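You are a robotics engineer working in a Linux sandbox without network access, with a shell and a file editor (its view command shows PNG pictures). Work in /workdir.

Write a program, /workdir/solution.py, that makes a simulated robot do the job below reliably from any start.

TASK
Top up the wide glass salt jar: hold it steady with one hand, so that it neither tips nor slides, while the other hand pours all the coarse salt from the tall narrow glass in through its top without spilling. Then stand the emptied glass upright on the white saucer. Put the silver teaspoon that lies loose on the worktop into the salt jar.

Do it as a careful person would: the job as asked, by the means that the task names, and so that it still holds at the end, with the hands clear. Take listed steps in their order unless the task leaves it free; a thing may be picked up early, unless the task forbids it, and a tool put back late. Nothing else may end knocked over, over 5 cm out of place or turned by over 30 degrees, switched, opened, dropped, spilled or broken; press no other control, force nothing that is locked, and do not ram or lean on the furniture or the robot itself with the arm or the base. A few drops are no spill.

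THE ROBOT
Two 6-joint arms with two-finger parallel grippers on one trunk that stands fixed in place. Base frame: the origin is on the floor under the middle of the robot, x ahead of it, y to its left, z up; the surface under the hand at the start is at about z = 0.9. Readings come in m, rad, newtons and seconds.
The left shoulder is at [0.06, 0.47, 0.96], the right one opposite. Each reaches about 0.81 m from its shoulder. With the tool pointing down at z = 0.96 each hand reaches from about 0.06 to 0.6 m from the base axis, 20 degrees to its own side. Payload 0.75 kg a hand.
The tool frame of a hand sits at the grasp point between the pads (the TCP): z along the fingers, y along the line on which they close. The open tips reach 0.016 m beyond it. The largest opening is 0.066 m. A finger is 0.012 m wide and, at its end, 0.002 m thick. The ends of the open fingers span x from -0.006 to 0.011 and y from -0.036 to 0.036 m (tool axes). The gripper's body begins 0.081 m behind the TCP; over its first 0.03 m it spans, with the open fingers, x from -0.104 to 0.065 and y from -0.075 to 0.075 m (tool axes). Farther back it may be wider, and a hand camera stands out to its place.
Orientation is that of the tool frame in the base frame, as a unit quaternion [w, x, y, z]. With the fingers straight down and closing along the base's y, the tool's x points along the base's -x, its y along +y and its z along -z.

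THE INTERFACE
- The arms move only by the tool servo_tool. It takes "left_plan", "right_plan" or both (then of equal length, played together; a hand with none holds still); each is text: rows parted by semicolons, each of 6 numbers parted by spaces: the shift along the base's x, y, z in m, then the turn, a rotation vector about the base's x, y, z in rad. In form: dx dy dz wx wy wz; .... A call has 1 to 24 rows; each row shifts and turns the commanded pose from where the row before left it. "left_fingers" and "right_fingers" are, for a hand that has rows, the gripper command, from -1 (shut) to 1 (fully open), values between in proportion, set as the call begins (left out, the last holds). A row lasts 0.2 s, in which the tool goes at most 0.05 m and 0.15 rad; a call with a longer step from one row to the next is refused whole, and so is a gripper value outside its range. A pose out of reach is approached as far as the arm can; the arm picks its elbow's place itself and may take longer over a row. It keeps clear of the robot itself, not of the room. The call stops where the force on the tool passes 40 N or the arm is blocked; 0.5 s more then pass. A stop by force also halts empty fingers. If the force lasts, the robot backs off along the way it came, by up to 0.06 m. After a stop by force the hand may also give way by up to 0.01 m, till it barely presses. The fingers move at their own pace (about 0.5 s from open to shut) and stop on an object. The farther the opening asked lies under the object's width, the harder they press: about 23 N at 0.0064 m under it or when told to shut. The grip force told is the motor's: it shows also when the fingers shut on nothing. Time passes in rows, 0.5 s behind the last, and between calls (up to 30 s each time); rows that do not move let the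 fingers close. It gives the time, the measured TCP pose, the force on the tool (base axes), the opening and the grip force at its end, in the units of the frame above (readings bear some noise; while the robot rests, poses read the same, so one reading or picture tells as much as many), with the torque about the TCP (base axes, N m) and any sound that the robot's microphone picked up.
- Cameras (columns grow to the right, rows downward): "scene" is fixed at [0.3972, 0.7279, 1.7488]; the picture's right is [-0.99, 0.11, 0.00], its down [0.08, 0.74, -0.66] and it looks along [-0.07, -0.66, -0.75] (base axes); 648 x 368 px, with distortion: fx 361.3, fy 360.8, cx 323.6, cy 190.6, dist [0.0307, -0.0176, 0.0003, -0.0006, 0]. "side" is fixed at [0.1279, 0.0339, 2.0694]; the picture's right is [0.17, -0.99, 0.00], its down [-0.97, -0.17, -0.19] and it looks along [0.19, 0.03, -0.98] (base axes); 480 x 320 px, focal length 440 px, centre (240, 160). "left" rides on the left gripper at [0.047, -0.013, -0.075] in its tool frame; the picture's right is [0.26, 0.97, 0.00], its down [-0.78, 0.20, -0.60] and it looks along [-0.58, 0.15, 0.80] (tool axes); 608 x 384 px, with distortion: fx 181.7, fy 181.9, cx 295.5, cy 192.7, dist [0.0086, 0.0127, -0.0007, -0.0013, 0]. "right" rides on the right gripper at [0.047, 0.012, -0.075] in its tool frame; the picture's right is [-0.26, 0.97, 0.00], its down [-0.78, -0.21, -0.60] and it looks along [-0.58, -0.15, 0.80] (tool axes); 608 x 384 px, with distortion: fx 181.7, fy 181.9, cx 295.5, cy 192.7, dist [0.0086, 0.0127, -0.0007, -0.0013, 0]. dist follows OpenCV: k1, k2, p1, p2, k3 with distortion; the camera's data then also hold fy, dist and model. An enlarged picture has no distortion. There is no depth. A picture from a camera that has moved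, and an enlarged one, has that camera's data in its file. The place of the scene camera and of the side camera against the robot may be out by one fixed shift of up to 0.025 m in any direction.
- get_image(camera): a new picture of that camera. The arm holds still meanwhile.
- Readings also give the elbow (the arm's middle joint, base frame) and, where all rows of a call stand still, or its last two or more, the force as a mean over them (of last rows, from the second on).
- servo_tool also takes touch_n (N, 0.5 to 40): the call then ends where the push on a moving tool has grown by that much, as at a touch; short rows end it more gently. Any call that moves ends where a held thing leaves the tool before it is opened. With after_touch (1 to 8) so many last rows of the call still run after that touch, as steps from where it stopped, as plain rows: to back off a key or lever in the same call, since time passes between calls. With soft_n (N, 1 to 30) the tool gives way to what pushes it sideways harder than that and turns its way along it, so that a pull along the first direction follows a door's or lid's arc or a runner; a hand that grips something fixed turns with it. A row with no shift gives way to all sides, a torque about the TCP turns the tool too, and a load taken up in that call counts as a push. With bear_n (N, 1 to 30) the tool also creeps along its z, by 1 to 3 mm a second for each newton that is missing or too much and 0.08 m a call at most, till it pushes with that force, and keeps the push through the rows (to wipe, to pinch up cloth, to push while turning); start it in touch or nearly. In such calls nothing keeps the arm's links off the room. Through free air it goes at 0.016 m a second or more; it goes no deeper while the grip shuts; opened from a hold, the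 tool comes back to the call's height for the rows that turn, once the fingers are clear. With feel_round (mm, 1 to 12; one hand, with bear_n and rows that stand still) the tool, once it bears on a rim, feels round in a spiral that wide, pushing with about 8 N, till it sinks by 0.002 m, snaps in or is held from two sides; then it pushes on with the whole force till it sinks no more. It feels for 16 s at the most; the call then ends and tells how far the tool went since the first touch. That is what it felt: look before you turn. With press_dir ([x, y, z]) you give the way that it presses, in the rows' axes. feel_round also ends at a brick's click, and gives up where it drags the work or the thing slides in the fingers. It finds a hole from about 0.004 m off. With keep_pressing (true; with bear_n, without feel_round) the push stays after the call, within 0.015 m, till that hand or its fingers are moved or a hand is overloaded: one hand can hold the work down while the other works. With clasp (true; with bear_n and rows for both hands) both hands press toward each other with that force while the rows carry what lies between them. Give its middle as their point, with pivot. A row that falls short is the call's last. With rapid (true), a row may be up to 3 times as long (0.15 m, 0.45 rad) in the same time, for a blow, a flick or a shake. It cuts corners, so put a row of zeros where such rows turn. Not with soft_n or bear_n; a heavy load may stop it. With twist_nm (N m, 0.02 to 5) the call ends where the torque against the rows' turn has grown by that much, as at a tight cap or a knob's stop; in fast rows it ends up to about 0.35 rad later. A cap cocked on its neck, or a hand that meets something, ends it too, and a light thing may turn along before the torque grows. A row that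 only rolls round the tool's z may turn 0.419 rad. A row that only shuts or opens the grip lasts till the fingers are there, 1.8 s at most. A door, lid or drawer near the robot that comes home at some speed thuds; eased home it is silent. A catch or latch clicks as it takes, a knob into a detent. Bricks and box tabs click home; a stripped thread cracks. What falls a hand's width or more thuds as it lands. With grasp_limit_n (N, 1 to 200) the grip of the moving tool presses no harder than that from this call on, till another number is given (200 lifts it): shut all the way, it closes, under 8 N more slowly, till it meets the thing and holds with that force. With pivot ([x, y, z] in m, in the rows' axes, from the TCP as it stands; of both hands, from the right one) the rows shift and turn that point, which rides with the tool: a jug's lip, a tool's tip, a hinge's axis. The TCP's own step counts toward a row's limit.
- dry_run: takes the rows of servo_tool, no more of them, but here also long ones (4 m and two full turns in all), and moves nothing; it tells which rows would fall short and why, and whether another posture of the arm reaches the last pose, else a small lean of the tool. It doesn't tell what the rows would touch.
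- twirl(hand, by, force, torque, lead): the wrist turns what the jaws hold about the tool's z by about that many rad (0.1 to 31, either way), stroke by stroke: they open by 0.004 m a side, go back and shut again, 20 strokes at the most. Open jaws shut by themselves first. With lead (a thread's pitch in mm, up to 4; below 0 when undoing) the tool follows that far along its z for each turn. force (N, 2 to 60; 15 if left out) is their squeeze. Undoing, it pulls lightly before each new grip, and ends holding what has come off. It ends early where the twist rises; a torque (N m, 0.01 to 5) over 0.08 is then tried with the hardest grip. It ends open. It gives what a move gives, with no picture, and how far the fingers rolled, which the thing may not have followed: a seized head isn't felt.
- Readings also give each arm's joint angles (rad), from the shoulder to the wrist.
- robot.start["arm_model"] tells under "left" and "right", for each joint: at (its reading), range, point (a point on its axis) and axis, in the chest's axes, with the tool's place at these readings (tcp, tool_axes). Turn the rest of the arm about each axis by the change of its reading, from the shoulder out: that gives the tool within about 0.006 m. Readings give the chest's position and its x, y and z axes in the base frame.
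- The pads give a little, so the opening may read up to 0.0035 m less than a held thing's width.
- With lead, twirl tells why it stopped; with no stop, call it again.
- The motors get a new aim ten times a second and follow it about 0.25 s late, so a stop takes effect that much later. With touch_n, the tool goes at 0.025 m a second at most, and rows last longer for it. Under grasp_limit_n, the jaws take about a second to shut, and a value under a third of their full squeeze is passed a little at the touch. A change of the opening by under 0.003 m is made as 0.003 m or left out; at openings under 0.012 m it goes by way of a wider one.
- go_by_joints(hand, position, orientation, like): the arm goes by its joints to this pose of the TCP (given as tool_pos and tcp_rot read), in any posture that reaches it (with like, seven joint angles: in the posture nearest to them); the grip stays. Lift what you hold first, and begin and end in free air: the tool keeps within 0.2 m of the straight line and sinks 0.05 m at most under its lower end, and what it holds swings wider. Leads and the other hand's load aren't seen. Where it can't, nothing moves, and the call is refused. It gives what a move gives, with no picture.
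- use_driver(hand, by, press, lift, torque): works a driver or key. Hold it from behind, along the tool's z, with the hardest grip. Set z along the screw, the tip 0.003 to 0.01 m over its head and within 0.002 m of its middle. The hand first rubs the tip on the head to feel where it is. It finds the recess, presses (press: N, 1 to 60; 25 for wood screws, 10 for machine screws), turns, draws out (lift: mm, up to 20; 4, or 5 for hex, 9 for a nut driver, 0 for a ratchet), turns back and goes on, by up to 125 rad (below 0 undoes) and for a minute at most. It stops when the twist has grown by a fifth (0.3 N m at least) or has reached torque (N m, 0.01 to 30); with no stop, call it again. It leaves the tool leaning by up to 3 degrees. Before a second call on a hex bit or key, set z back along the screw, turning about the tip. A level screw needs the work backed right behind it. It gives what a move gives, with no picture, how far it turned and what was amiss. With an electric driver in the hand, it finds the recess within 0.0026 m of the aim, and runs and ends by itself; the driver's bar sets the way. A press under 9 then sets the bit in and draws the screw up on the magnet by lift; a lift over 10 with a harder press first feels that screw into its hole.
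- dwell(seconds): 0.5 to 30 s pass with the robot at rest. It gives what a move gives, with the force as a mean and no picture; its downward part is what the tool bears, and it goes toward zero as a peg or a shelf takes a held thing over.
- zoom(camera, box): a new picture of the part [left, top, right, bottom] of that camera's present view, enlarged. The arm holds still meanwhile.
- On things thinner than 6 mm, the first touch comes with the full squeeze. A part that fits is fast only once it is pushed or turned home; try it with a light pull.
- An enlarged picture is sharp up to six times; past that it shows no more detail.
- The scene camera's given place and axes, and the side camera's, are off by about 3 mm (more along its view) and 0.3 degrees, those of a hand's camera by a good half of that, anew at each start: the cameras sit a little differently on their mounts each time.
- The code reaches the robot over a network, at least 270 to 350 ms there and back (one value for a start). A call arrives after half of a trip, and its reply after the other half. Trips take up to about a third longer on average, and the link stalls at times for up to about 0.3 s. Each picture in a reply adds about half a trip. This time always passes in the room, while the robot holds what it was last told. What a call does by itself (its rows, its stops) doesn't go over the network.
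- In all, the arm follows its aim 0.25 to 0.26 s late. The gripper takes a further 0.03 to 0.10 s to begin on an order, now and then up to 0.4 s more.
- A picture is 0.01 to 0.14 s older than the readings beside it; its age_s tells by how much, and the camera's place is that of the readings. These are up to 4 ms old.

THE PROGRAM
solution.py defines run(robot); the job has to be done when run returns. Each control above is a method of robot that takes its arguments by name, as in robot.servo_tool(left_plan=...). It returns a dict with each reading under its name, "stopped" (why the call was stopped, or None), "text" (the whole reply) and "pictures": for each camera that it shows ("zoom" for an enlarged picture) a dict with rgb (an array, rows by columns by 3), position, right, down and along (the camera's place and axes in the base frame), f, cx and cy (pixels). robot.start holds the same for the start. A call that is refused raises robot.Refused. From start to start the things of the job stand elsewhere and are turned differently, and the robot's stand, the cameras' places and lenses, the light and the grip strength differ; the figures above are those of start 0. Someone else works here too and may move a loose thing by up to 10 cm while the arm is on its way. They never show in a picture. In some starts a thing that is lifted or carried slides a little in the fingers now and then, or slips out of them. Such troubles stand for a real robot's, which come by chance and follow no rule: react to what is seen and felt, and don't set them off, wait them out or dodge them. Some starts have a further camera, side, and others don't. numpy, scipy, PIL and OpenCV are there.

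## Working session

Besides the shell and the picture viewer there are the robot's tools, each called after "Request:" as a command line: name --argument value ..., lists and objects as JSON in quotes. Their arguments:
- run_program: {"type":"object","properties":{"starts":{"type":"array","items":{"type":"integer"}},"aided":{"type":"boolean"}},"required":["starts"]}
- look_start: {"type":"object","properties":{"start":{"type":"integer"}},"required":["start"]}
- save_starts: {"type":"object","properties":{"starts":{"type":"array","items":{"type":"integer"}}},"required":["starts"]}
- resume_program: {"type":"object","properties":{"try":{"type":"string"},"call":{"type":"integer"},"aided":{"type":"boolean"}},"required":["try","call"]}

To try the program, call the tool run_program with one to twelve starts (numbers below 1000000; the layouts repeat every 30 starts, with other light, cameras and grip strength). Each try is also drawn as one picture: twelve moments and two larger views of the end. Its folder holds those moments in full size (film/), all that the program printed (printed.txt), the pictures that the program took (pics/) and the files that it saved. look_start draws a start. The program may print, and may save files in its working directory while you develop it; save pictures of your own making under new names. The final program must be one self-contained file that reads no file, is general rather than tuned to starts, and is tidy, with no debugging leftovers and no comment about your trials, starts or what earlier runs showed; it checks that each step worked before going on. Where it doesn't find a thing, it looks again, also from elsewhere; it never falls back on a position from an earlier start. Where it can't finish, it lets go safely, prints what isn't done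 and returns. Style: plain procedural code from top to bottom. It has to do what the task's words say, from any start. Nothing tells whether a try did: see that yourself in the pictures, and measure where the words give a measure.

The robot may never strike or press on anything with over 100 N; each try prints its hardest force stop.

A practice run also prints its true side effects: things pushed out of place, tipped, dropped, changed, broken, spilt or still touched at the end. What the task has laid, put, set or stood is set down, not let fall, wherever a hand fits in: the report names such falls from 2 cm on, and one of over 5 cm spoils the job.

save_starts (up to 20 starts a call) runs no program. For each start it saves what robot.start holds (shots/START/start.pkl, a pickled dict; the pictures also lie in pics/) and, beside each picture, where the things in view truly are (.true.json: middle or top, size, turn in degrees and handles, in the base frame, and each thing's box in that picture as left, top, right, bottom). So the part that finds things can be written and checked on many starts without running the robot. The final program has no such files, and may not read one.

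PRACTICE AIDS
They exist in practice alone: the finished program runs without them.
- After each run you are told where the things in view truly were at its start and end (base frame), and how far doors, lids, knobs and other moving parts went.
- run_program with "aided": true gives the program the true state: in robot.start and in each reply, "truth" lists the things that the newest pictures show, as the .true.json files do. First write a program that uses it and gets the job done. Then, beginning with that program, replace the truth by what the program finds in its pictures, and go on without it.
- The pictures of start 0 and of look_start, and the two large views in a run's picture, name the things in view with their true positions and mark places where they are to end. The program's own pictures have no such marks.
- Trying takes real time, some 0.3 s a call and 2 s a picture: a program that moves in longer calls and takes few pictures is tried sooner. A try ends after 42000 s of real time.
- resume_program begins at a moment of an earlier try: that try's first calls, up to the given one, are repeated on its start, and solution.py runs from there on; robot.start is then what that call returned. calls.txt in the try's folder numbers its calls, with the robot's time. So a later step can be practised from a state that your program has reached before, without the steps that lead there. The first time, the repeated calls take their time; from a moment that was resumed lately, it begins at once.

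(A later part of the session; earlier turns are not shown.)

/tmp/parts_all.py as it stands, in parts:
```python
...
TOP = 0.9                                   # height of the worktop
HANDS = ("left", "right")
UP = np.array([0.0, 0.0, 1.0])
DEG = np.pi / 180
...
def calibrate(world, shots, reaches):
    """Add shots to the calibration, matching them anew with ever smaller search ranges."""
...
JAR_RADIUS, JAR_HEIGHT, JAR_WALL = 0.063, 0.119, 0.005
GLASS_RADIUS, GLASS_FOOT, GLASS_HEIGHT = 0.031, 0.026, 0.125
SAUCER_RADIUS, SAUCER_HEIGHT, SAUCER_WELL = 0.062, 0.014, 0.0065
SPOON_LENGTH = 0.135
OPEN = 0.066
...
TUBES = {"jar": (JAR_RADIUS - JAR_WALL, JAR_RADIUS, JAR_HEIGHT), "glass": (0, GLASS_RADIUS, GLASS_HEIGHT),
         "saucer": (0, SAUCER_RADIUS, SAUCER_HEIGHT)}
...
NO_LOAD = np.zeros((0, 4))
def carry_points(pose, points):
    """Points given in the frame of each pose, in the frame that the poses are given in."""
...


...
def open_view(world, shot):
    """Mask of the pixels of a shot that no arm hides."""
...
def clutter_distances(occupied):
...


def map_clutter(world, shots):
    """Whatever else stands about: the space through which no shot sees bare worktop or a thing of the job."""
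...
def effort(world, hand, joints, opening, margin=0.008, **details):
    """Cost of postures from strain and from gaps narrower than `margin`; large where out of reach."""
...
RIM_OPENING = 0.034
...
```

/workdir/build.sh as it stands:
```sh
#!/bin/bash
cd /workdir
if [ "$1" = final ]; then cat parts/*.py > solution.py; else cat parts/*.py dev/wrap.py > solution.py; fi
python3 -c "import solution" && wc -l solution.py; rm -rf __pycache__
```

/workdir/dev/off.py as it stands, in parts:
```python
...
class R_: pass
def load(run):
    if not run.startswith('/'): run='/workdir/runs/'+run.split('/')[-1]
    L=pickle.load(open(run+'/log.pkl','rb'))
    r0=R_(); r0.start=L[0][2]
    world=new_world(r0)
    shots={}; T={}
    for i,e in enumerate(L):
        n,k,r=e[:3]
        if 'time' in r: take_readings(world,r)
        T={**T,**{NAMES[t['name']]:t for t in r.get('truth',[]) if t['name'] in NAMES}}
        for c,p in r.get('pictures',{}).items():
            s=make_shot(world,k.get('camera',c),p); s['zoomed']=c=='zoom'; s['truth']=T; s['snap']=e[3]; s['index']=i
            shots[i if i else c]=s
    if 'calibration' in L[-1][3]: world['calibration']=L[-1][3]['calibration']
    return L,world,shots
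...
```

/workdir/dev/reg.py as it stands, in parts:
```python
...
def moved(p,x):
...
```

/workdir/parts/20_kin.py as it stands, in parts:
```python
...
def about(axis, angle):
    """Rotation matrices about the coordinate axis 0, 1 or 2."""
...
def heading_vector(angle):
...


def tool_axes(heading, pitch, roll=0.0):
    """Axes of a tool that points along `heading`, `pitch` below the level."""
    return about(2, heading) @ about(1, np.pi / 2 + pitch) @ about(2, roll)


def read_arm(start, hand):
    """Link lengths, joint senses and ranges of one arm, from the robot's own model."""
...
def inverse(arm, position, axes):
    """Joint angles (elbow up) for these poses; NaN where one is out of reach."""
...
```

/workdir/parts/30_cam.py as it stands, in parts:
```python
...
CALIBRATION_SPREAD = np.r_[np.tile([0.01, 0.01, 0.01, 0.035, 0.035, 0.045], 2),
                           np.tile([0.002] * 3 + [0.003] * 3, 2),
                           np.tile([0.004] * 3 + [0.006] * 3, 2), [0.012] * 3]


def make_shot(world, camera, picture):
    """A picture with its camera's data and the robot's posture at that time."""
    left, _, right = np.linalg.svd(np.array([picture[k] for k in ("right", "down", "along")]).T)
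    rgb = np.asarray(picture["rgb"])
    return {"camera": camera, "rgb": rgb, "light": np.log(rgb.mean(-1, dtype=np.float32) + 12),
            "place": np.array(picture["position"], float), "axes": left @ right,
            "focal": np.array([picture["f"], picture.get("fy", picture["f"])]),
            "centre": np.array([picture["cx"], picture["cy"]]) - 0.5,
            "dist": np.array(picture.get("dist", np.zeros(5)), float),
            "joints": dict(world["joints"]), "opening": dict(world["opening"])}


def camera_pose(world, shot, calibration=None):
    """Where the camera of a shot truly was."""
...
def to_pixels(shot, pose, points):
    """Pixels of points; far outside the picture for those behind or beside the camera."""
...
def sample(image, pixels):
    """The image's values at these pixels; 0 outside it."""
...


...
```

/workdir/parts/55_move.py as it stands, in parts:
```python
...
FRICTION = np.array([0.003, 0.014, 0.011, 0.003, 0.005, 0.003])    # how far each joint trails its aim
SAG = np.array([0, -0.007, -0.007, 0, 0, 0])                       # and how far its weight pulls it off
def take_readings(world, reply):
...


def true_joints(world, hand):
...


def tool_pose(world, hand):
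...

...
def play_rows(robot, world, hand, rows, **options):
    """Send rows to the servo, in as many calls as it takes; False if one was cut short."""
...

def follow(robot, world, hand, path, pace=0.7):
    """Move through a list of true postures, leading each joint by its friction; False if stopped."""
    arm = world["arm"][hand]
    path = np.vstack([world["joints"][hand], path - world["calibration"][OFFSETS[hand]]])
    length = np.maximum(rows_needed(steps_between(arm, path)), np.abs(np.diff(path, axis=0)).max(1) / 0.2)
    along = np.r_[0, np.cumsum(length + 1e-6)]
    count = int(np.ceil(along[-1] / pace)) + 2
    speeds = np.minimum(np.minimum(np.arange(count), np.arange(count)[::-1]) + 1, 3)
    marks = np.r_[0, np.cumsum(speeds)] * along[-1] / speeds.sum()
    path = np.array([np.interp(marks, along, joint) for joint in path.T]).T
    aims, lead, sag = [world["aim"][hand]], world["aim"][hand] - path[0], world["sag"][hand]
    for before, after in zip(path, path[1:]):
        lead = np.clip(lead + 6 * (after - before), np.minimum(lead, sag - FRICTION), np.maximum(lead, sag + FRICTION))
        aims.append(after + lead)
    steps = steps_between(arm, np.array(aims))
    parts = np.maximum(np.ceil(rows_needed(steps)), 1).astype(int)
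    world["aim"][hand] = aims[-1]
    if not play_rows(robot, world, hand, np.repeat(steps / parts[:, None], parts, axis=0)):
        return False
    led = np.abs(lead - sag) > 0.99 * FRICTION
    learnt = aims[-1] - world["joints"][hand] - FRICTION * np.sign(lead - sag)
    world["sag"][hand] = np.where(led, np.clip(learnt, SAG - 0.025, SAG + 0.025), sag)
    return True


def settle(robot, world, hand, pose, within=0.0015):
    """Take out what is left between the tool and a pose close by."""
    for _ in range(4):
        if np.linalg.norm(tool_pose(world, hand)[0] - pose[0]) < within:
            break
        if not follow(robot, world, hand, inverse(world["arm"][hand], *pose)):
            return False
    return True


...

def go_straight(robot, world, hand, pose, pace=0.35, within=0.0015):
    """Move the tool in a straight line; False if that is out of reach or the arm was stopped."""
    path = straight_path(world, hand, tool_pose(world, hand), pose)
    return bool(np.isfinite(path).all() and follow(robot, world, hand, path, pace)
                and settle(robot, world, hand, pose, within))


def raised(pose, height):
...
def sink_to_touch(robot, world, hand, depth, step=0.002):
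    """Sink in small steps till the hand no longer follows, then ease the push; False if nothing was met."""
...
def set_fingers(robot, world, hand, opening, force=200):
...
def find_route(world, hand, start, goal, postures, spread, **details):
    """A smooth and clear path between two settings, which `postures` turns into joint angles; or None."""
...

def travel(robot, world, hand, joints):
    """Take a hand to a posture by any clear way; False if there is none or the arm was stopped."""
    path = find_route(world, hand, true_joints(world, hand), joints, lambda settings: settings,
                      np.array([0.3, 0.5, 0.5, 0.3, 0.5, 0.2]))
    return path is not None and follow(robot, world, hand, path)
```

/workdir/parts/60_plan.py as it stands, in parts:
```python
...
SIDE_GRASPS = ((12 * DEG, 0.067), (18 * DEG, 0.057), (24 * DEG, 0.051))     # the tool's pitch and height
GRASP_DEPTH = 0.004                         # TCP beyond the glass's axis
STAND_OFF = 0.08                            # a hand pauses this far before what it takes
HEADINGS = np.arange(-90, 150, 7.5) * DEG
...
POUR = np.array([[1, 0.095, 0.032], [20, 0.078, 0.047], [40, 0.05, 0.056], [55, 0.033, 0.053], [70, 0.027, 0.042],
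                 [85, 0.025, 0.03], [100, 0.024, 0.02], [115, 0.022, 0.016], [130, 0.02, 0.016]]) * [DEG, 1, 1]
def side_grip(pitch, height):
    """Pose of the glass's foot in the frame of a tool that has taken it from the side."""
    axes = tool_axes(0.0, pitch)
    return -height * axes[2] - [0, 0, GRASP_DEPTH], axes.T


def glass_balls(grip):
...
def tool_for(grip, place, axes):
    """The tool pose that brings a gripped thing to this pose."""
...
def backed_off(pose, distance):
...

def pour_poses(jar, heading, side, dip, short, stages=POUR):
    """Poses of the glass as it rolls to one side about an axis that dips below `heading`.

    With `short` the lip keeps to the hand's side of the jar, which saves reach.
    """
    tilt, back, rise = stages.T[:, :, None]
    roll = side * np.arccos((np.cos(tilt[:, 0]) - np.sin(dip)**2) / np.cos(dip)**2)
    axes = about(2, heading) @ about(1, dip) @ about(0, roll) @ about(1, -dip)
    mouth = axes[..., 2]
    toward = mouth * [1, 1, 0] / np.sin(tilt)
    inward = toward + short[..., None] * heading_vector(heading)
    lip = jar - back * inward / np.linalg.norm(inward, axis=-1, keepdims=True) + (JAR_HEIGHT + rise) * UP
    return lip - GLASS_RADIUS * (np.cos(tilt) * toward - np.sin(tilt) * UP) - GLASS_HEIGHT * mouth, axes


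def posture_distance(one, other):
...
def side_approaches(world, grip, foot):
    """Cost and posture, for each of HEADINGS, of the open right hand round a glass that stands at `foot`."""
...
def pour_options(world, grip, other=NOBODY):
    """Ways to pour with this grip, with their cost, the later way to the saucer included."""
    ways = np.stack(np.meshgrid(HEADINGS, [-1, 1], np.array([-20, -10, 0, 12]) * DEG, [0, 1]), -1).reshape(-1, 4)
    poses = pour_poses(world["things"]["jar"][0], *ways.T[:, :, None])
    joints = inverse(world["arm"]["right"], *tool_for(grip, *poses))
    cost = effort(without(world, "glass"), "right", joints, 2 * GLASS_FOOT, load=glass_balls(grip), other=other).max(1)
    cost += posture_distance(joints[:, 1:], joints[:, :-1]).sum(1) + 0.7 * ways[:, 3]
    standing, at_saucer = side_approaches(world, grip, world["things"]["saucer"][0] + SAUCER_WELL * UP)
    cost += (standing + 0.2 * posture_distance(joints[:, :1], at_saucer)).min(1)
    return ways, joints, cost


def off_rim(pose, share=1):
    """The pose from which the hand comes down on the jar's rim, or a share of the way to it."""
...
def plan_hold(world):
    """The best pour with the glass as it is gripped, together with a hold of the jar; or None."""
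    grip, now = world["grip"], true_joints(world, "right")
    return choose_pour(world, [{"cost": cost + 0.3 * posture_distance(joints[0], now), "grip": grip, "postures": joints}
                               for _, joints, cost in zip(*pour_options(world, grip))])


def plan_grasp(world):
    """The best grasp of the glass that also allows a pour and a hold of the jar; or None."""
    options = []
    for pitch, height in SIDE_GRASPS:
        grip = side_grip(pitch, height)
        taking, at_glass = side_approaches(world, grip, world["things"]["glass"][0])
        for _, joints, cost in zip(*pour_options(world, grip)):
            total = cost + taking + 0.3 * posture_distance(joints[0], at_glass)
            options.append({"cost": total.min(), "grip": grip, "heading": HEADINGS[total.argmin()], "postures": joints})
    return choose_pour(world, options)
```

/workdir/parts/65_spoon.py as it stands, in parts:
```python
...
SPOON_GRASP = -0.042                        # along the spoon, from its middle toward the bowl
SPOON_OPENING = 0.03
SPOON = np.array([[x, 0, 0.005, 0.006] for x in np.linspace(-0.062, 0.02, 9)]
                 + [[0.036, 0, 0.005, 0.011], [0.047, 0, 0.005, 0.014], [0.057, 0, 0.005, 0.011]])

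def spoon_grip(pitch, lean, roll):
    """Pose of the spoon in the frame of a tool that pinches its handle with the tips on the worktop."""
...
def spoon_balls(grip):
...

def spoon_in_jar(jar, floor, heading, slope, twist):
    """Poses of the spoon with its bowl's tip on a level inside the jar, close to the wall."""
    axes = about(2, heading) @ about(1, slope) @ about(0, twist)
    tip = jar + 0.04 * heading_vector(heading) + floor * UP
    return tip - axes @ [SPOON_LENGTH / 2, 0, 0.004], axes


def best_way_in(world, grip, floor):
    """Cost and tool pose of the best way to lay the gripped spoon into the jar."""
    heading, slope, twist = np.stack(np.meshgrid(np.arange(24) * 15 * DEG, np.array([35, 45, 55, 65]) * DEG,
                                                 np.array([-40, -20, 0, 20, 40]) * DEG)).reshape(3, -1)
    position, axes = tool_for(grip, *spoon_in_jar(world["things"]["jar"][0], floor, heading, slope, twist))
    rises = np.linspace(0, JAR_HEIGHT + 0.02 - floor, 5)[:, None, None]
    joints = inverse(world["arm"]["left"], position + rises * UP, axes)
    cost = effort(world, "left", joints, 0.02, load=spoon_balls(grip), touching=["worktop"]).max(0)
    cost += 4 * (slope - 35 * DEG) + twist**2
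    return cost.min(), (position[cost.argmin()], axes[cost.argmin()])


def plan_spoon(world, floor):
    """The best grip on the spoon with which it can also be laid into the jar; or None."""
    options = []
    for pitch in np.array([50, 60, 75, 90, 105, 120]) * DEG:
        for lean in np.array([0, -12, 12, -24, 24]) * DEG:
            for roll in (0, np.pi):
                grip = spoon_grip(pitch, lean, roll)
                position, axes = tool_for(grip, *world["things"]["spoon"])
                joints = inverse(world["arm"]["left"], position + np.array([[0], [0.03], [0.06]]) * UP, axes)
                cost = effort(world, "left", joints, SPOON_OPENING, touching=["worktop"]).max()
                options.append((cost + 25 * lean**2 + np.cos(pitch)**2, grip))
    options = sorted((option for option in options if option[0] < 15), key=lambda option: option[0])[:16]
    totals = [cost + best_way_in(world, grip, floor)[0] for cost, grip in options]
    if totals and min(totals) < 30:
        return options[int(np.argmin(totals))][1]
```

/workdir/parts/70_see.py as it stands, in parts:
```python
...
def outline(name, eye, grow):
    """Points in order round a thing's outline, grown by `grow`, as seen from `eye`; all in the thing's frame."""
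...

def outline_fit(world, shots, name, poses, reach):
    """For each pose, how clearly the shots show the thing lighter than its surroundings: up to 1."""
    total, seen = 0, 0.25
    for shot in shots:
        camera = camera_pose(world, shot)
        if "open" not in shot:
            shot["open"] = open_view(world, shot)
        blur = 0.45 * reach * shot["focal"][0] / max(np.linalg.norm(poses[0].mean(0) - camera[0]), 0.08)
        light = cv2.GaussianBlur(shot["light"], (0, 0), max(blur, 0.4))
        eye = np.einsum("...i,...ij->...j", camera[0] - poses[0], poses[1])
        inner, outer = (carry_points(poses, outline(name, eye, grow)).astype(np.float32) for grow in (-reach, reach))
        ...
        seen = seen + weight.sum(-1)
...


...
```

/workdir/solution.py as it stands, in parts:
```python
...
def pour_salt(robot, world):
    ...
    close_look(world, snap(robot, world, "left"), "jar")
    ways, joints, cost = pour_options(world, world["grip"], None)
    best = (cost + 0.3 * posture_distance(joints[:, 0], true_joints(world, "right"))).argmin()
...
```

View /workdir/v/m1.png

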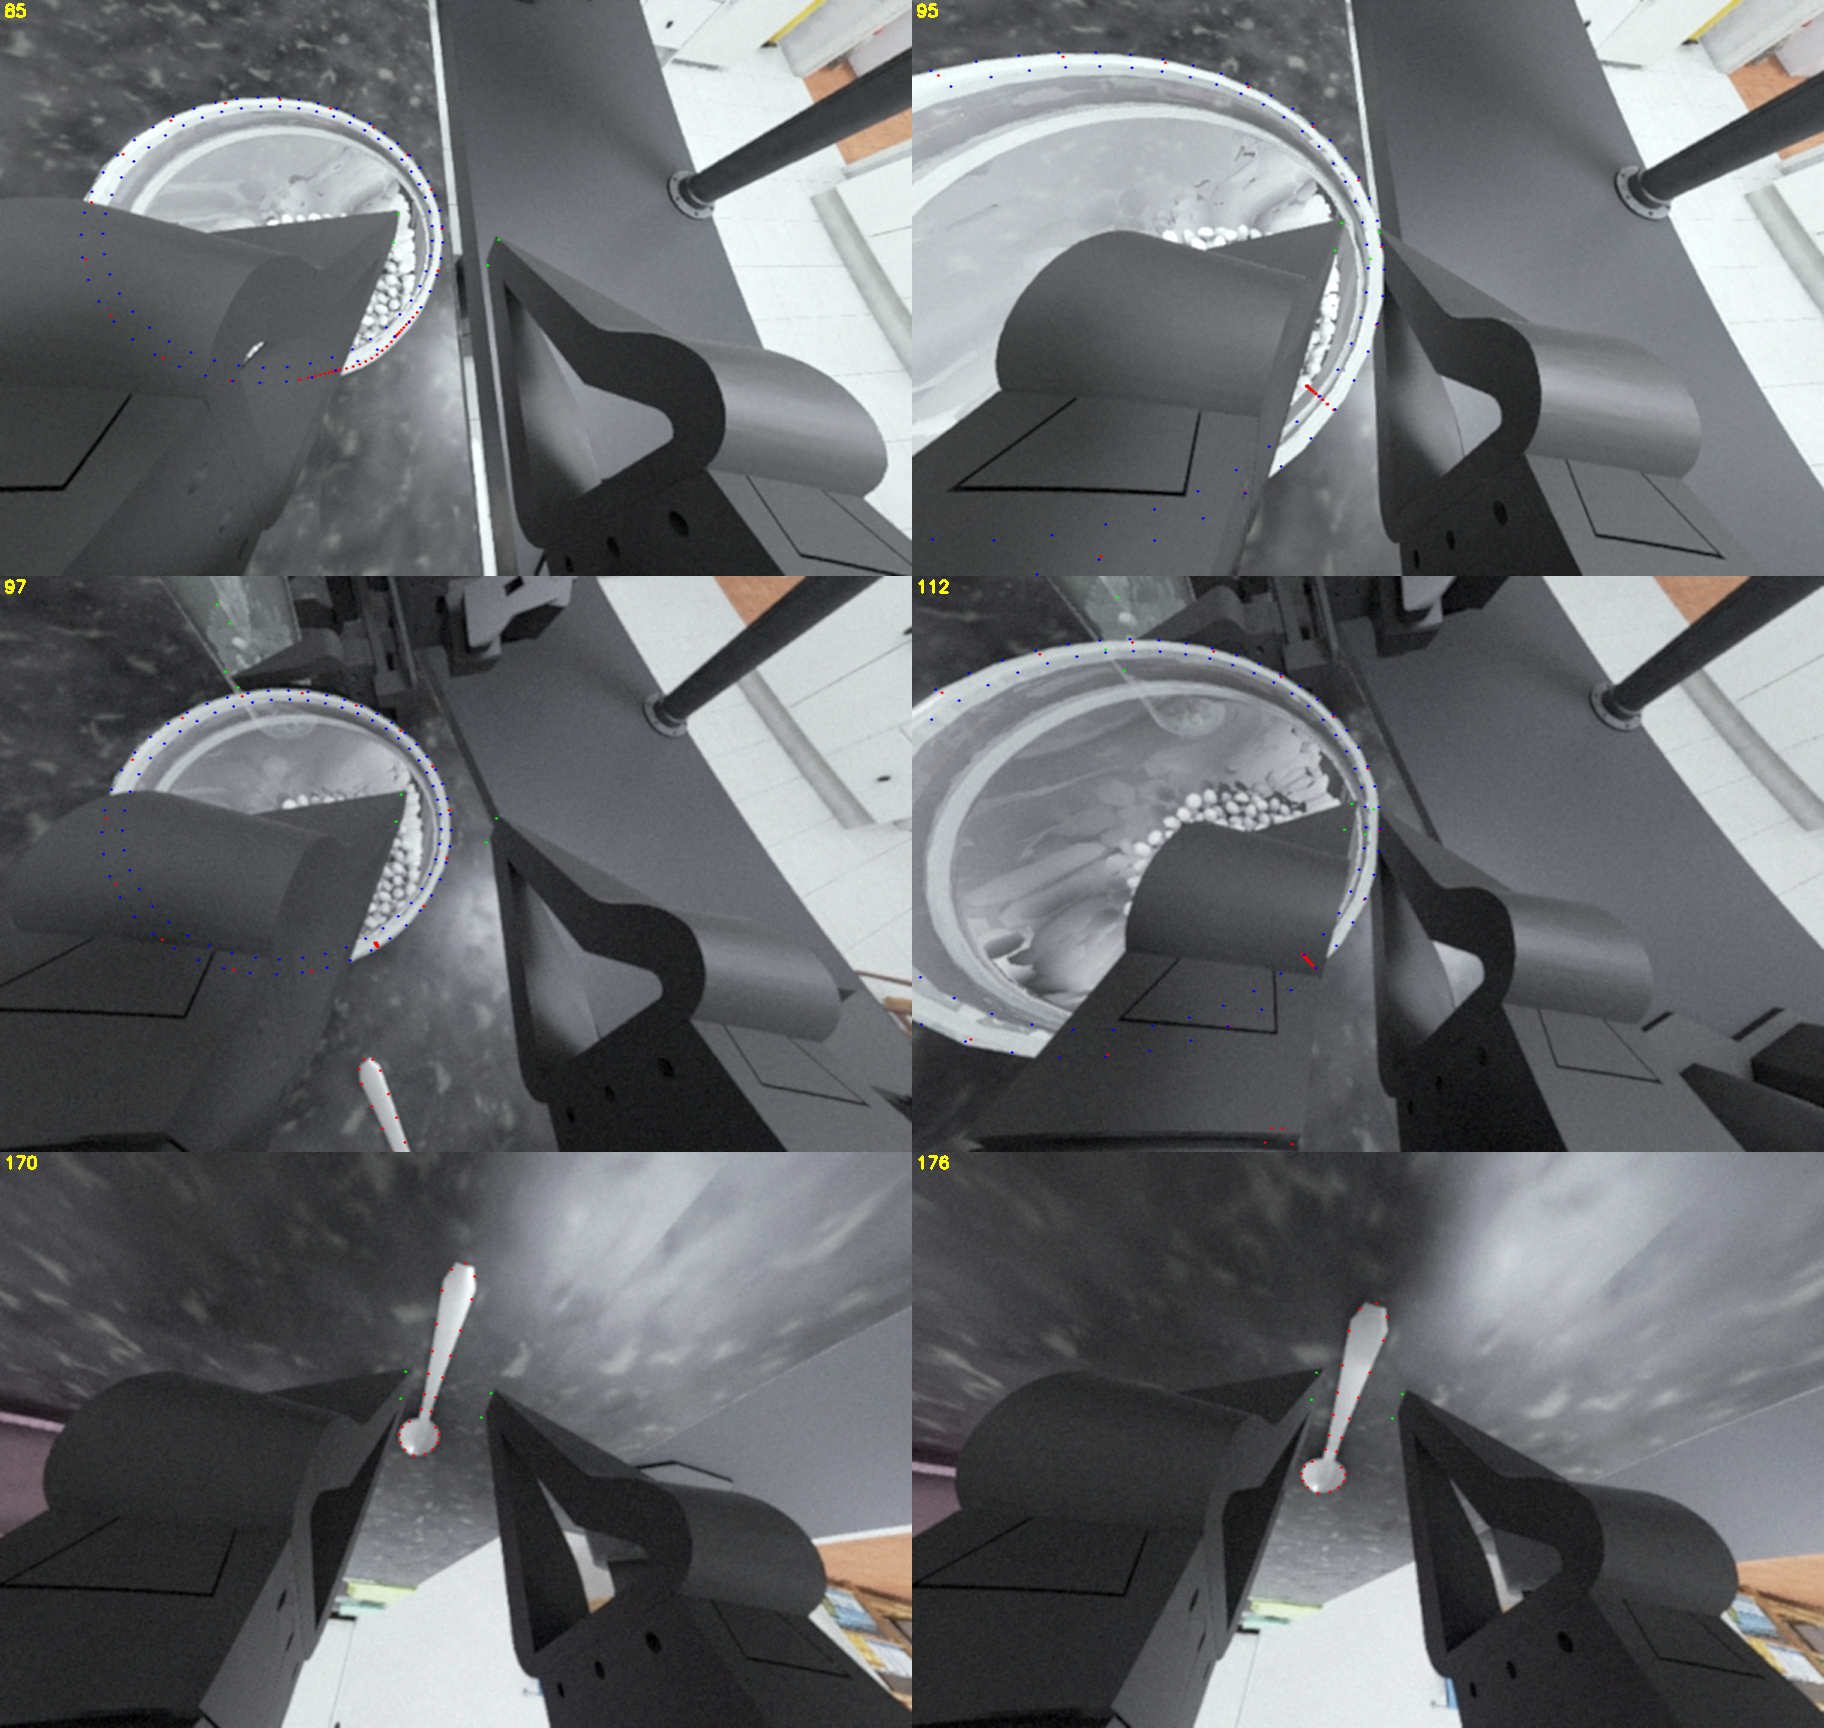

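```bash
cd /workdir && cp -r parts /tmp/parts_v1 && python3 - <<'E'
import re
p='parts/30_cam.py'; s=open(p).read()
s=s.replace('''    rgb = np.asarray(picture["rgb"])
    return {"camera": camera, "rgb": rgb, "light": np.log(rgb.mean(-1, dtype=np.float32) + 12),
''','''    rgb = np.asarray(picture["rgb"], np.float32)
    return {"camera": camera, "light": np.log(rgb.mean(-1) + 12), "green": np.log(rgb + 30) @ GREENNESS,
''')
s=s.replace('''def make_shot(''','''GREENNESS = np.array([-0.7, 1, -0.3], np.float32)


def make_shot(''').replace('[0.012] * 3]\n\n\nGREEN','[0.012] * 3]\nGREEN')
open(p,'w').write(s)

p='parts/55_move.py'; s=open(p).read()
s=s.replace('''def follow(robot, world, hand, path, pace=0.7):
    """Move through a list of true postures, leading each joint by its friction; False if stopped."""''',
'''def follow(robot, world, hand, path, pace=0.7, boldness=1.0):
    """Move through a list of true postures, leading each joint by a share of its friction; False if stopped."""''')
s=s.replace('''    for before, after in zip(path, path[1:]):
        lead = np.clip(lead + 6 * (after - before), np.minimum(lead, sag - FRICTION), np.maximum(lead, sag + FRICTION))
''','''    low, high = sag - boldness * FRICTION, sag + boldness * FRICTION
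    for before, after in zip(path, path[1:]):
        lead = np.clip(lead + 6 * (after - before), np.minimum(lead, low), np.maximum(lead, high))
''')
s=s.replace('''    if not play_rows(robot, world, hand, np.repeat(steps / parts[:, None], parts, axis=0)):
        return False
    led = np.abs(lead - sag) > 0.99 * FRICTION
''','''    rows = np.vstack([np.repeat(steps / parts[:, None], parts, axis=0), np.zeros((1, 6))])
    if not play_rows(robot, world, hand, rows):
        return False
    led = (np.abs(lead - sag) > 0.99 * FRICTION) & (np.abs(path[-1] - path[0]) > 0.01)
''')
s=s.replace('''def settle(robot, world, hand, pose, within=0.0015):
    """Take out what is left between the tool and a pose close by."""
    for _ in range(4):
        if np.linalg.norm(tool_pose(world, hand)[0] - pose[0]) < within:
            break
        if not follow(robot, world, hand, inverse(world["arm"][hand], *pose)):
            return False
''','''def settle(robot, world, hand, pose, within):
    """Take out what is left between the tool and a pose close by."""
    joints = inverse(world["arm"][hand], *pose)
    for boldness in (0.4, 0.6, 0.8):
        if np.linalg.norm(tool_pose(world, hand)[0] - pose[0]) < within:
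            break
        if not (np.isfinite(joints).all() and follow(robot, world, hand, joints, boldness=boldness)):
            return False
''')
s=s.replace('pose, pace=0.35, within=0.0015):','pose, pace=0.35, within=0.01):')
s=s.replace('''def travel(robot, world, hand, joints):
    """Take a hand to a posture by any clear way; False if there is none or the arm was stopped."""
''','''def travel(robot, world, hand, pose):
    """Take a hand to a pose by any clear way; False if there is none or the arm was stopped."""
    joints = inverse(world["arm"][hand], *pose)
    if not np.isfinite(joints).all():
        return False
''')
open(p,'w').write(s)

p='parts/70_see.py'; s=open(p).read()
s=s[:s.index('def outline_fit')]+'''def eye_of(camera, poses):
    """The camera's place in the frame of each pose."""
    return np.einsum("...i,...ij->...j", camera[0] - poses[0], poses[1])


def visible_part(world, shot, name):
    """Mask of the pixels of a shot that show neither an arm nor a standing thing other than this one."""
    if "open" not in shot:
        shot["open"] = open_view(world, shot)
    mask, camera = shot["open"].copy(), camera_pose(world, shot)
    for other in {"jar", "glass"} & set(world["things"]) - {name}:
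        pose = world["things"][other]
        pixels = to_pixels(shot, camera, carry_points(pose, outline(other, eye_of(camera, pose), 0.002)))
        if pixels.min() > -1e3:
            cv2.fillConvexPoly(mask, np.rint(pixels).astype(np.int32), 0)
    return mask


def outline_fit(world, shots, name, poses, reach):
    """For each pose, how clearly the shots show the thing lighter than its surroundings: up to 1."""
    total, seen = 0, 0.25
    for shot in shots:
        camera, visible = camera_pose(world, shot), visible_part(world, shot, name)
        blur = 0.45 * reach * shot["focal"][0] / max(np.linalg.norm(poses[0].mean(0) - camera[0]), 0.08)
        light = cv2.GaussianBlur(shot["light"] + 8 * (name == "glass") * shot["green"], (0, 0), max(blur, 0.4))
        inner, outer = (carry_points(poses, outline(name, eye_of(camera, poses), grow)).astype(np.float32)
                        for grow in (-reach, reach))
        rays = outer - camera[0].astype(np.float32)
        behind = camera[0][:2] + rays[..., :2] * (TOP - camera[0][2]) / np.minimum(rays[..., 2:], -1e-3)
        rays /= np.linalg.norm(rays, axis=-1, keepdims=True)
        weight = np.linalg.norm(np.roll(rays, 1, -2) - np.roll(rays, -1, -2), axis=-1)
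        weight *= np.where((np.abs(behind - [0.48, 0]) < [0.26, 0.5]).all(-1), 1, 0.3) / weight.sum(-1, keepdims=True)
        inner, outer = to_pixels(shot, camera, inner), to_pixels(shot, camera, outer)
        weight *= sample(visible, inner) * sample(visible, outer)
        total = total + (weight * np.tanh((sample(light, inner) - sample(light, outer)) / 0.5)).sum(-1)
        seen = seen + weight.sum(-1)
    return total / seen


def glass_fit(world, shot, poses, reach):
    """For each pose, how clearly a close shot shows the glass's green wall and its light rim: up to 1."""
    camera, reach = camera_pose(world, shot), max(reach, 0.0022)
    image = cv2.GaussianBlur(np.dstack([shot["light"] / 0.08, shot["green"] / 0.012]), (0, 0),
                             2 * reach * shot["focal"][0])

    def values(points):
        return sample(image, to_pixels(shot, camera, carry_points(poses, points).astype(np.float32)))

    eye = eye_of(camera, poses)
    edge = np.arccos(np.minimum(0.028 / np.hypot(eye[..., :1], eye[..., 1:2]), 1))
    outward = heading_vector(np.arctan2(eye[..., 1:2], eye[..., :1]) + np.repeat([-1, 1], 16) * edge)
    share = np.tile(np.linspace(0.03, 0.97, 16), 2)[:, None]
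    inside, outside = (values((0.0245 + 0.0045 * share + grow) * outward + share * GLASS_HEIGHT * UP)[..., 1]
                       for grow in (-reach, reach))
    wall = np.tanh(inside - outside) * (inside != 0) * (outside != 0)
    azimuth = np.arange(32) * 2 * np.pi / 32
    rim = 0.0295 * heading_vector(azimuth) + 0.1235 * UP
    across = np.cross(heading_vector(azimuth + np.pi / 2), rim - eye[..., None, :])
    across *= reach / np.linalg.norm(across, axis=-1, keepdims=True)
    ridge = np.tanh(values(rim) - np.maximum(values(rim + across), values(rim - across))) @ [0.65, 0.35]
    return (wall.mean(-1) + ridge.mean(-1)) / 2


def standing(settings, height=TOP):
    """Poses of things that stand or lie at (x, y, heading)."""
    return settings * [1, 1, 0] + height * UP, about(2, settings[..., 2])


def heading_of(axes):
    return np.arctan2(axes[1, 0], axes[0, 0])


def refine(score, setting, steps):
    """Climb to the best setting within about three `steps`; return it with its score."""
    grid = combinations(*[step * np.arange(-2, 3) if step else [0] for step in steps])
    for scale in (1, 0.5, 0.25, 0.1):
        settings = setting + scale * grid
        setting = settings[score(settings, max(scale * steps[0], 0.001)).argmax()]
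    return setting, score(setting[None], 0.003)[0]


def best_of(score, settings, steps, reach):
    """Refine the best few settings that lie apart; return the winner with its score."""
    scores, found = score(settings, reach), []
    for _ in range(4):
        best = settings[scores.argmax()]
        found.append(refine(score, best, steps))
        scores[(np.abs(settings - best) <= 6 * np.array(steps)).all(1)] = -1
    return max(found, key=lambda result: result[1])


def search(world, shots, name, low, high):
    """The best fitting (x, y, heading) of a thing in a rectangle of the worktop, and its fit."""
    def fit(settings, reach):
        return outline_fit(world, shots, name, standing(settings), reach)

    def lone_fit(settings, reach):
        """A light strip that runs on beyond either end is no spoon."""
        along = 0.11 * heading_vector(settings[:, 2])
        return fit(settings, reach) - np.maximum(np.maximum(fit(settings + along, reach), fit(settings - along, reach)), 0)

    spoon = name == "spoon"
    settings = combinations(*(np.arange(a, b, 0.01) for a, b in zip(low, high)), np.arange(30 if spoon else 1) * 12 * DEG)
    for other in set(TUBES) & set(world["things"]) - {name}:
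        if {name, other} != {"glass", "saucer"}:
            apart = np.linalg.norm(settings[:, :2] - world["things"][other][0][:2], axis=1)
            settings = settings[apart > TUBES[other][1] + TUBES.get(name, (0, 0))[1] - 0.015]
    rough = np.concatenate([fit(part, 0.008) for part in np.array_split(settings, len(settings) // 8000 + 1)])
    return best_of(lone_fit if spoon else fit, settings[rough.argsort()[-1500:]], [0.004, 0.004, 0.08 * spoon], 0.008)
'''
open(p,'w').write(s)

p='parts/20_kin.py'; s=open(p).read()
s=s.replace('''def tool_axes(''','''def combinations(*choices):
    """One row for each way of taking a value from every list."""
    return np.stack(np.meshgrid(*choices), -1).reshape(-1, len(choices))


def tool_axes(''')
open(p,'w').write(s)

p='parts/60_plan.py'; s=open(p).read()
s=s.replace('''GRASP_DEPTH = 0.004                         # TCP beyond the glass's axis''','''GRASP_AHEAD = 0.004                         # the glass's axis lies this far beyond the TCP''')
s=s.replace('return -height * axes[2] - [0, 0, GRASP_DEPTH], axes.T','return -height * axes[2] + [0, 0, GRASP_AHEAD], axes.T')
s=s.replace('ways = np.stack(np.meshgrid(HEADINGS, [-1, 1], np.array([-20, -10, 0, 12]) * DEG, [0, 1]), -1).reshape(-1, 4)','ways = combinations(HEADINGS, [-1, 1], np.array([-20, -10, 0, 12]) * DEG, [0, 1])')
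s=s.replace('''np.stack(np.meshgrid(
        np.arange(24) * 15 * DEG, [-1, 1], np.array([35, 45, 60, 75, 90]) * DEG, [0, np.pi])).reshape(4, -1)''','''combinations(np.arange(24) * 15 * DEG, [-1, 1],
                                               np.array([35, 45, 60, 75, 90]) * DEG, [0, np.pi]).T''')
s=s.replace('def pour_poses(jar, heading, side, dip, short, stages=POUR):','def pour_poses(jar, heading, side, dip, short):').replace('stages.T[:, :, None]','POUR.T[:, :, None]')
s=s.replace('''            total = cost + taking + 0.3 * posture_distance(joints[0], at_glass)
''','''            total = cost + taking + 0.3 * posture_distance(joints[0], at_glass) - 5 * (pitch - 24 * DEG)
''')
s+='''

def plan_regrasp(world):
    """The best grasp of the emptied glass with which it can be stood on the saucer; or None."""
    options = []
    for pitch, height in SIDE_GRASPS:
        grip = side_grip(pitch, height)
        taking, _ = side_approaches(world, grip, world["things"]["glass"][0])
        placing, _ = side_approaches(world, grip, world["things"]["saucer"][0] + SAUCER_WELL * UP)
        options.append({"cost": taking.min() + placing.min(), "grip": grip, "heading": HEADINGS[taking.argmin()]})
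    return min((option for option in options if option["cost"] < 30), key=lambda option: option["cost"], default=None)


def plan_pour(world, stage):
    """The best way to pour for a glass that is at this stage of it, and the postures of all stages; or None."""
    ways, joints, cost = pour_options(world, world["grip"], None)
    best = (cost + (30 if stage else 0.3) * posture_distance(joints[:, stage], true_joints(world, "right"))).argmin()
    if cost[best] < 40:
        return ways[best], joints[best]
'''
open(p,'w').write(s)

p='parts/65_spoon.py'; s=open(p).read()
s=s[:s.index('def spoon_in_jar')]+'''def spoon_in_jar(jar, floor, heading, slope, twist):
    """Poses of the spoon with its bowl's tip on a level inside the jar, close to the wall."""
    axes = about(2, heading) @ about(1, slope) @ about(0, twist)
    tip = jar + 0.04 * heading_vector(heading) + floor[:, None] * UP
    return tip - axes @ [SPOON_LENGTH / 2, 0, 0.004], axes


def best_way_in(world, grip):
    """The best way to lay the gripped spoon on the salt: its cost, and the tool's pose over the jar and in it."""
    floor, heading, slope, twist = combinations(SALT_LEVEL + np.array([0, 0.012, 0.03]), np.arange(24) * 15 * DEG,
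                                                np.array([35, 45, 55, 65]) * DEG, np.arange(-2, 3) * 20 * DEG).T
    position, axes = tool_for(grip, *spoon_in_jar(world["things"]["jar"][0], floor, heading, slope, twist))
    line = position + np.linspace(0, JAR_HEIGHT + 0.025 - floor, 5)[..., None] * UP
    cost = effort(world, "left", inverse(world["arm"]["left"], line, axes), 0.02, load=spoon_balls(grip)).max(0)
    cost += 4 * (slope - 35 * DEG) + twist**2 + 200 * (floor - SALT_LEVEL)
    best = cost.argmin()
    return cost[best], (line[-1, best], axes[best]), (position[best], axes[best])


def plan_spoon(world):
    """The best grip on the spoon with which it can also be laid into the jar; or None."""
    options = []
    for pitch, lean, roll in combinations([50, 60, 75, 90, 105, 120], [0, -12, 12, -24, 24], [0, 180]) * DEG:
        grip = spoon_grip(pitch, lean, roll)
        position, axes = tool_for(grip, *world["things"]["spoon"])
        joints = inverse(world["arm"]["left"], position + np.array([[0], [0.03], [0.06]]) * UP, axes)
        cost = effort(world, "left", joints, SPOON_OPENING, touching=["worktop"]).max()
        options.append((cost + 25 * lean**2 + np.cos(pitch)**2, grip))
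    options = sorted((option for option in options if option[0] < 15), key=lambda option: option[0])[:16]
    totals = [cost + best_way_in(world, grip)[0] for cost, grip in options]
    if totals and min(totals) < 30:
        return options[int(np.argmin(totals))][1]
'''
s=s.replace('SPOON_OPENING = 0.03\n','SPOON_OPENING = 0.03\nSALT_LEVEL = 0.02                           # the salt in the jar reaches at least this high\n')
open(p,'w').write(s)
E
cat > parts/75_survey.py <<'E'


# ---------------------------------------------------------------- looking round

# Where the left hand looks at the worktop from (position; heading, pitch, roll); the right one mirrors it.
VIEWPOINTS = (((0.26, 0.08, 1.14), (25, 20, -160)), ((0.28, -0.03, 1.12), (-40, 20, 135)),
              ((0.29, -0.07, 1.13), (-95, 20, -30)), ((0.27, 0.02, 1.11), (-115, 65, -165)),
              ((0.47, 0.42, 1.12), (-95, 45, -10)))
LOOKOUTS = (((0.32, 0.38, 1.14), (-10, 35, 180)), ((0.34, 0.12, 1.14), (-40, 35, 180)),
            ((0.5, 0.2, 1.14), (-60, 35, 180)))
PARKED = ((0.07, 0.21, 1.07), (-88, 65, 0))
FOUND, SEEN = 0.33, 0.25                    # least fit of an outline: in a search, and in one close look


def go_to_viewpoint(robot, world, hand, viewpoint):
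    mirror = 1 if hand == "left" else -1
    axes = tool_axes(*(np.array(viewpoint[1]) * [mirror, 1, mirror] * DEG))
    return travel(robot, world, hand, (np.array(viewpoint[0]) * [1, mirror, 1], axes))


def snap(robot, world, camera):
    return make_shot(world, camera, robot.get_image(camera=camera)["pictures"][camera])


def zoom_on(robot, world, camera, points):
    """An enlarged shot by a fixed camera that takes in these points; None if they are out of its view."""
    whole = world["overview"][camera]
    pixels = to_pixels(whole, camera_pose(world, whole), np.asarray(points))
    size = whole["light"].shape[::-1]
    low, high = np.clip(pixels.min(0), 0, size), np.clip(pixels.max(0), 0, size)
    if (high - low).min() >= 12:
        box = [int(value) for value in np.r_[low, high]]
        return make_shot(world, camera, robot.zoom(camera=camera, box=box)["pictures"]["zoom"])


def picture_worktop(robot, world):
    """Shots of the worktop in strips, by each fixed camera."""
    strips = [combinations([0.24, 0.72], [y - 0.18, y + 0.18], [TOP]) for y in (-0.34, 0.02, 0.38)]
    return {camera: [shot for shot in (zoom_on(robot, world, camera, strip) for strip in strips) if shot]
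            for camera in world["overview"]}


def tour(robot, world, viewpoints):
    """Shots by one hand after the other; both end parked."""
    shots = []
    for hand in HANDS:
        shots += [snap(robot, world, hand) for viewpoint in viewpoints if go_to_viewpoint(robot, world, hand, viewpoint)]
        go_to_viewpoint(robot, world, hand, PARKED)
    return shots


def find_things(world, shots):
    """Search the whole worktop for the loose things; those that don't show are dropped from the list."""
    names = [name for name in ("saucer", "jar", "glass", "spoon") if name in world["loose"]]
    for name in names:
        world["things"].pop(name, None)
    for name in names:
        setting, fit = search(world, shots, name, (0.22, -0.52), (0.72, 0.54))
        if fit > FOUND:
            world["things"][name] = standing(setting)


def survey(robot, world):
    """Picture the worktop with every camera, calibrate arms and cameras by that, and find the things."""
    shots = tour(robot, world, VIEWPOINTS + (LOOKOUTS if world["survey"] else ()))
    world["survey"], world["tied"] = picture_worktop(robot, world), []
    calibrate(world, shots + (world["survey"]["scene"] if len(world["survey"]) > 1 else []), (44, 10, 4))
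    if any(sum(bool(shot["ties"]) for shot in shots if shot["camera"] == hand) < 3 for hand in HANDS):
        return False
    shots += sum(world["survey"].values(), [])
    find_things(world, shots)
    if not world["loose"] <= set(world["things"]):
        return False
    map_clutter(world, shots)
    return True


def has_moved(before, after):
    return np.linalg.norm((after[0] - before[0])[:2]) > 0.012 or after[1][:, 0] @ before[1][:, 0] < 0.98


def look_round(robot, world, hands=()):
    """Look whether the loose things are still in their places, and follow those that were moved."""
    corners = np.vstack([thing + combinations([-0.16, 0.16], [-0.16, 0.16], [0, 0.12])
                         for thing, _ in world["things"].values()])
    shots = [snap(robot, world, hand) for hand in hands]
    shots += [shot for shot in (zoom_on(robot, world, camera, corners) for camera in world["overview"]) if shot]
    for name in sorted(world["loose"] & set(world["things"])):
        place, axes = world["things"][name]
        still = outline_fit(world, shots, name, (place[None], axes[None]), 0.004)[0]
        if still < 0.5:
            setting, fit = search(world, shots, name, place[:2] - 0.13, place[:2] + 0.13)
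            if fit > max(FOUND, still + 0.1) and has_moved((place, axes), standing(setting)):
                world["things"][name] = standing(setting)
    return shots


def close_look(world, shot, name):
    """Set a thing's place by a hand's camera alone, which is free of the arm's errors; False if it isn't there."""
    place, axes = world["things"][name]

    def fit(settings, reach):
        poses = standing(settings, place[2])
        return glass_fit(world, shot, poses, reach) if name == "glass" else outline_fit(world, [shot], name, poses, reach)

    nearby = np.arange(-0.012, 0.0121, 0.002)
    setting, score = best_of(fit, combinations(place[0] + nearby, place[1] + nearby, [heading_of(axes)]),
                             [0.001, 0.001, 0.03 * (name == "spoon")], 0.004)
    if score > SEEN:
        world["things"][name] = standing(setting, place[2])
    return score > SEEN
E
cat > parts/80_job.py <<'E'


# ---------------------------------------------------------------- taking and leaving things

GRIPPED = {"glass": (0.044, 0.062), "spoon": (0.004, 0.017), "jar": (0.002, 0.018)}    # the fingers' opening


def holds(world, hand, name):
    return world["holding"][hand] == name and GRIPPED[name][0] < world["opening"][hand] < GRIPPED[name][1]


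def held_pose(world, hand):
    """Pose of the thing that a hand has gripped."""
    position, axes = tool_pose(world, hand)
    return position + axes @ world["grip"][hand][0], axes @ world["grip"][hand][1]


def note_grip(world, hand, pose):
    """Note that the thing in a hand is at this pose."""
    position, axes = tool_pose(world, hand)
    grip = (pose[0] - position) @ axes, axes.T @ pose[1]
    world["grip"][hand] = grip
    world["load"][hand] = glass_balls(grip) if world["holding"][hand] == "glass" else spoon_balls(grip)


def come_to(robot, world, hand, name, pose):
    """Bring a hand to a pose close before a thing; False unless the thing is still there."""
    before = world["things"][name]
    if not travel(robot, world, hand, pose):
        return False
    world["way out"][hand] = pose
    shots = look_round(robot, world, [hand])
    return close_look(world, shots[0], name) and not has_moved(before, world["things"][name])


def grip_thing(robot, world, hand, name):
    """Shut the fingers on the glass or the spoon, which that brings midway between them."""
    set_fingers(robot, world, hand, 0)
    place, axes = world["things"][name]
    across = np.cross(UP, np.cross(tool_pose(world, hand)[1][:, 1], UP))
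    world["holding"][hand] = name
    note_grip(world, hand, (place + across * (across @ (tool_pose(world, hand)[0] - place)), axes))
    if not holds(world, hand, name):
        return False
    world["taken from"][name] = world["things"].pop(name)
    return True


def let_go(robot, world, hand):
    """Open the fingers and draw the hand straight back."""
    name = world["holding"][hand]
    if name:
        set_fingers(robot, world, hand, {"glass": OPEN, "jar": RIM_OPENING, "spoon": 0.024}[name])
    world["holding"][hand], world["load"][hand] = None, NO_LOAD
    if hand in world["way out"]:
        go_straight(robot, world, hand, world["way out"].pop(hand), 0.3)


# ---------------------------------------------------------------- the glass and the jar

def take_glass(robot, world, plan):
    """Grip the standing glass from the side."""
    def grasp(distance):
        return backed_off(tool_for(plan["grip"], *world["things"]["glass"]), distance)

    if plan is None:
        return False
    world["things"]["glass"] = world["things"]["glass"][0], about(2, plan["heading"])
    set_fingers(robot, world, "right", OPEN)
    if not come_to(robot, world, "right", "glass", grasp(STAND_OFF)):
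        return False
    return (go_straight(robot, world, "right", grasp(0.05), within=0.003)
            and close_look(world, snap(robot, world, "right"), "glass")
            and go_straight(robot, world, "right", grasp(0.025), 0.2, 0.0025)
            and go_straight(robot, world, "right", grasp(0), 0.2, 0.003)
            and close_look(world, snap(robot, world, "right"), "glass")
            and settle(robot, world, "right", grasp(0), 0.003)
            and grip_thing(robot, world, "right", "glass"))


def check_grip(robot, world):
    """See how the glass sits in the fingers, for it may slide or swing; return the shot, or None if it is gone."""
    shot = snap(robot, world, "right")
    place, axes = held_pose(world, "right")
    pivot = np.array([0, 0, axes[:, 2] @ (tool_pose(world, "right")[0] - place)])

    def poses(settings):
        swung = axes @ about(1, settings[..., 3]) @ about(0, settings[..., 4])
        return place + (pivot + settings[..., :3]) @ axes.T - swung @ pivot, swung

    def fit(settings, reach):
        return glass_fit(world, shot, poses(settings), reach)

    slides = np.arange(-0.024, 0.0241, 0.002)
    setting, score = best_of(fit, combinations(slides, [0], slides, np.arange(-30, 31, 3) * DEG, [0]),
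                             [0.001, 0.0005, 0.001, 0.02, 0.008], 0.004)
    if score > max(SEEN, refine(fit, np.zeros(5), [0.0004, 0.0005, 0.0004, 0.006, 0.008])[1] + 0.04):
        note_grip(world, "right", poses(setting))
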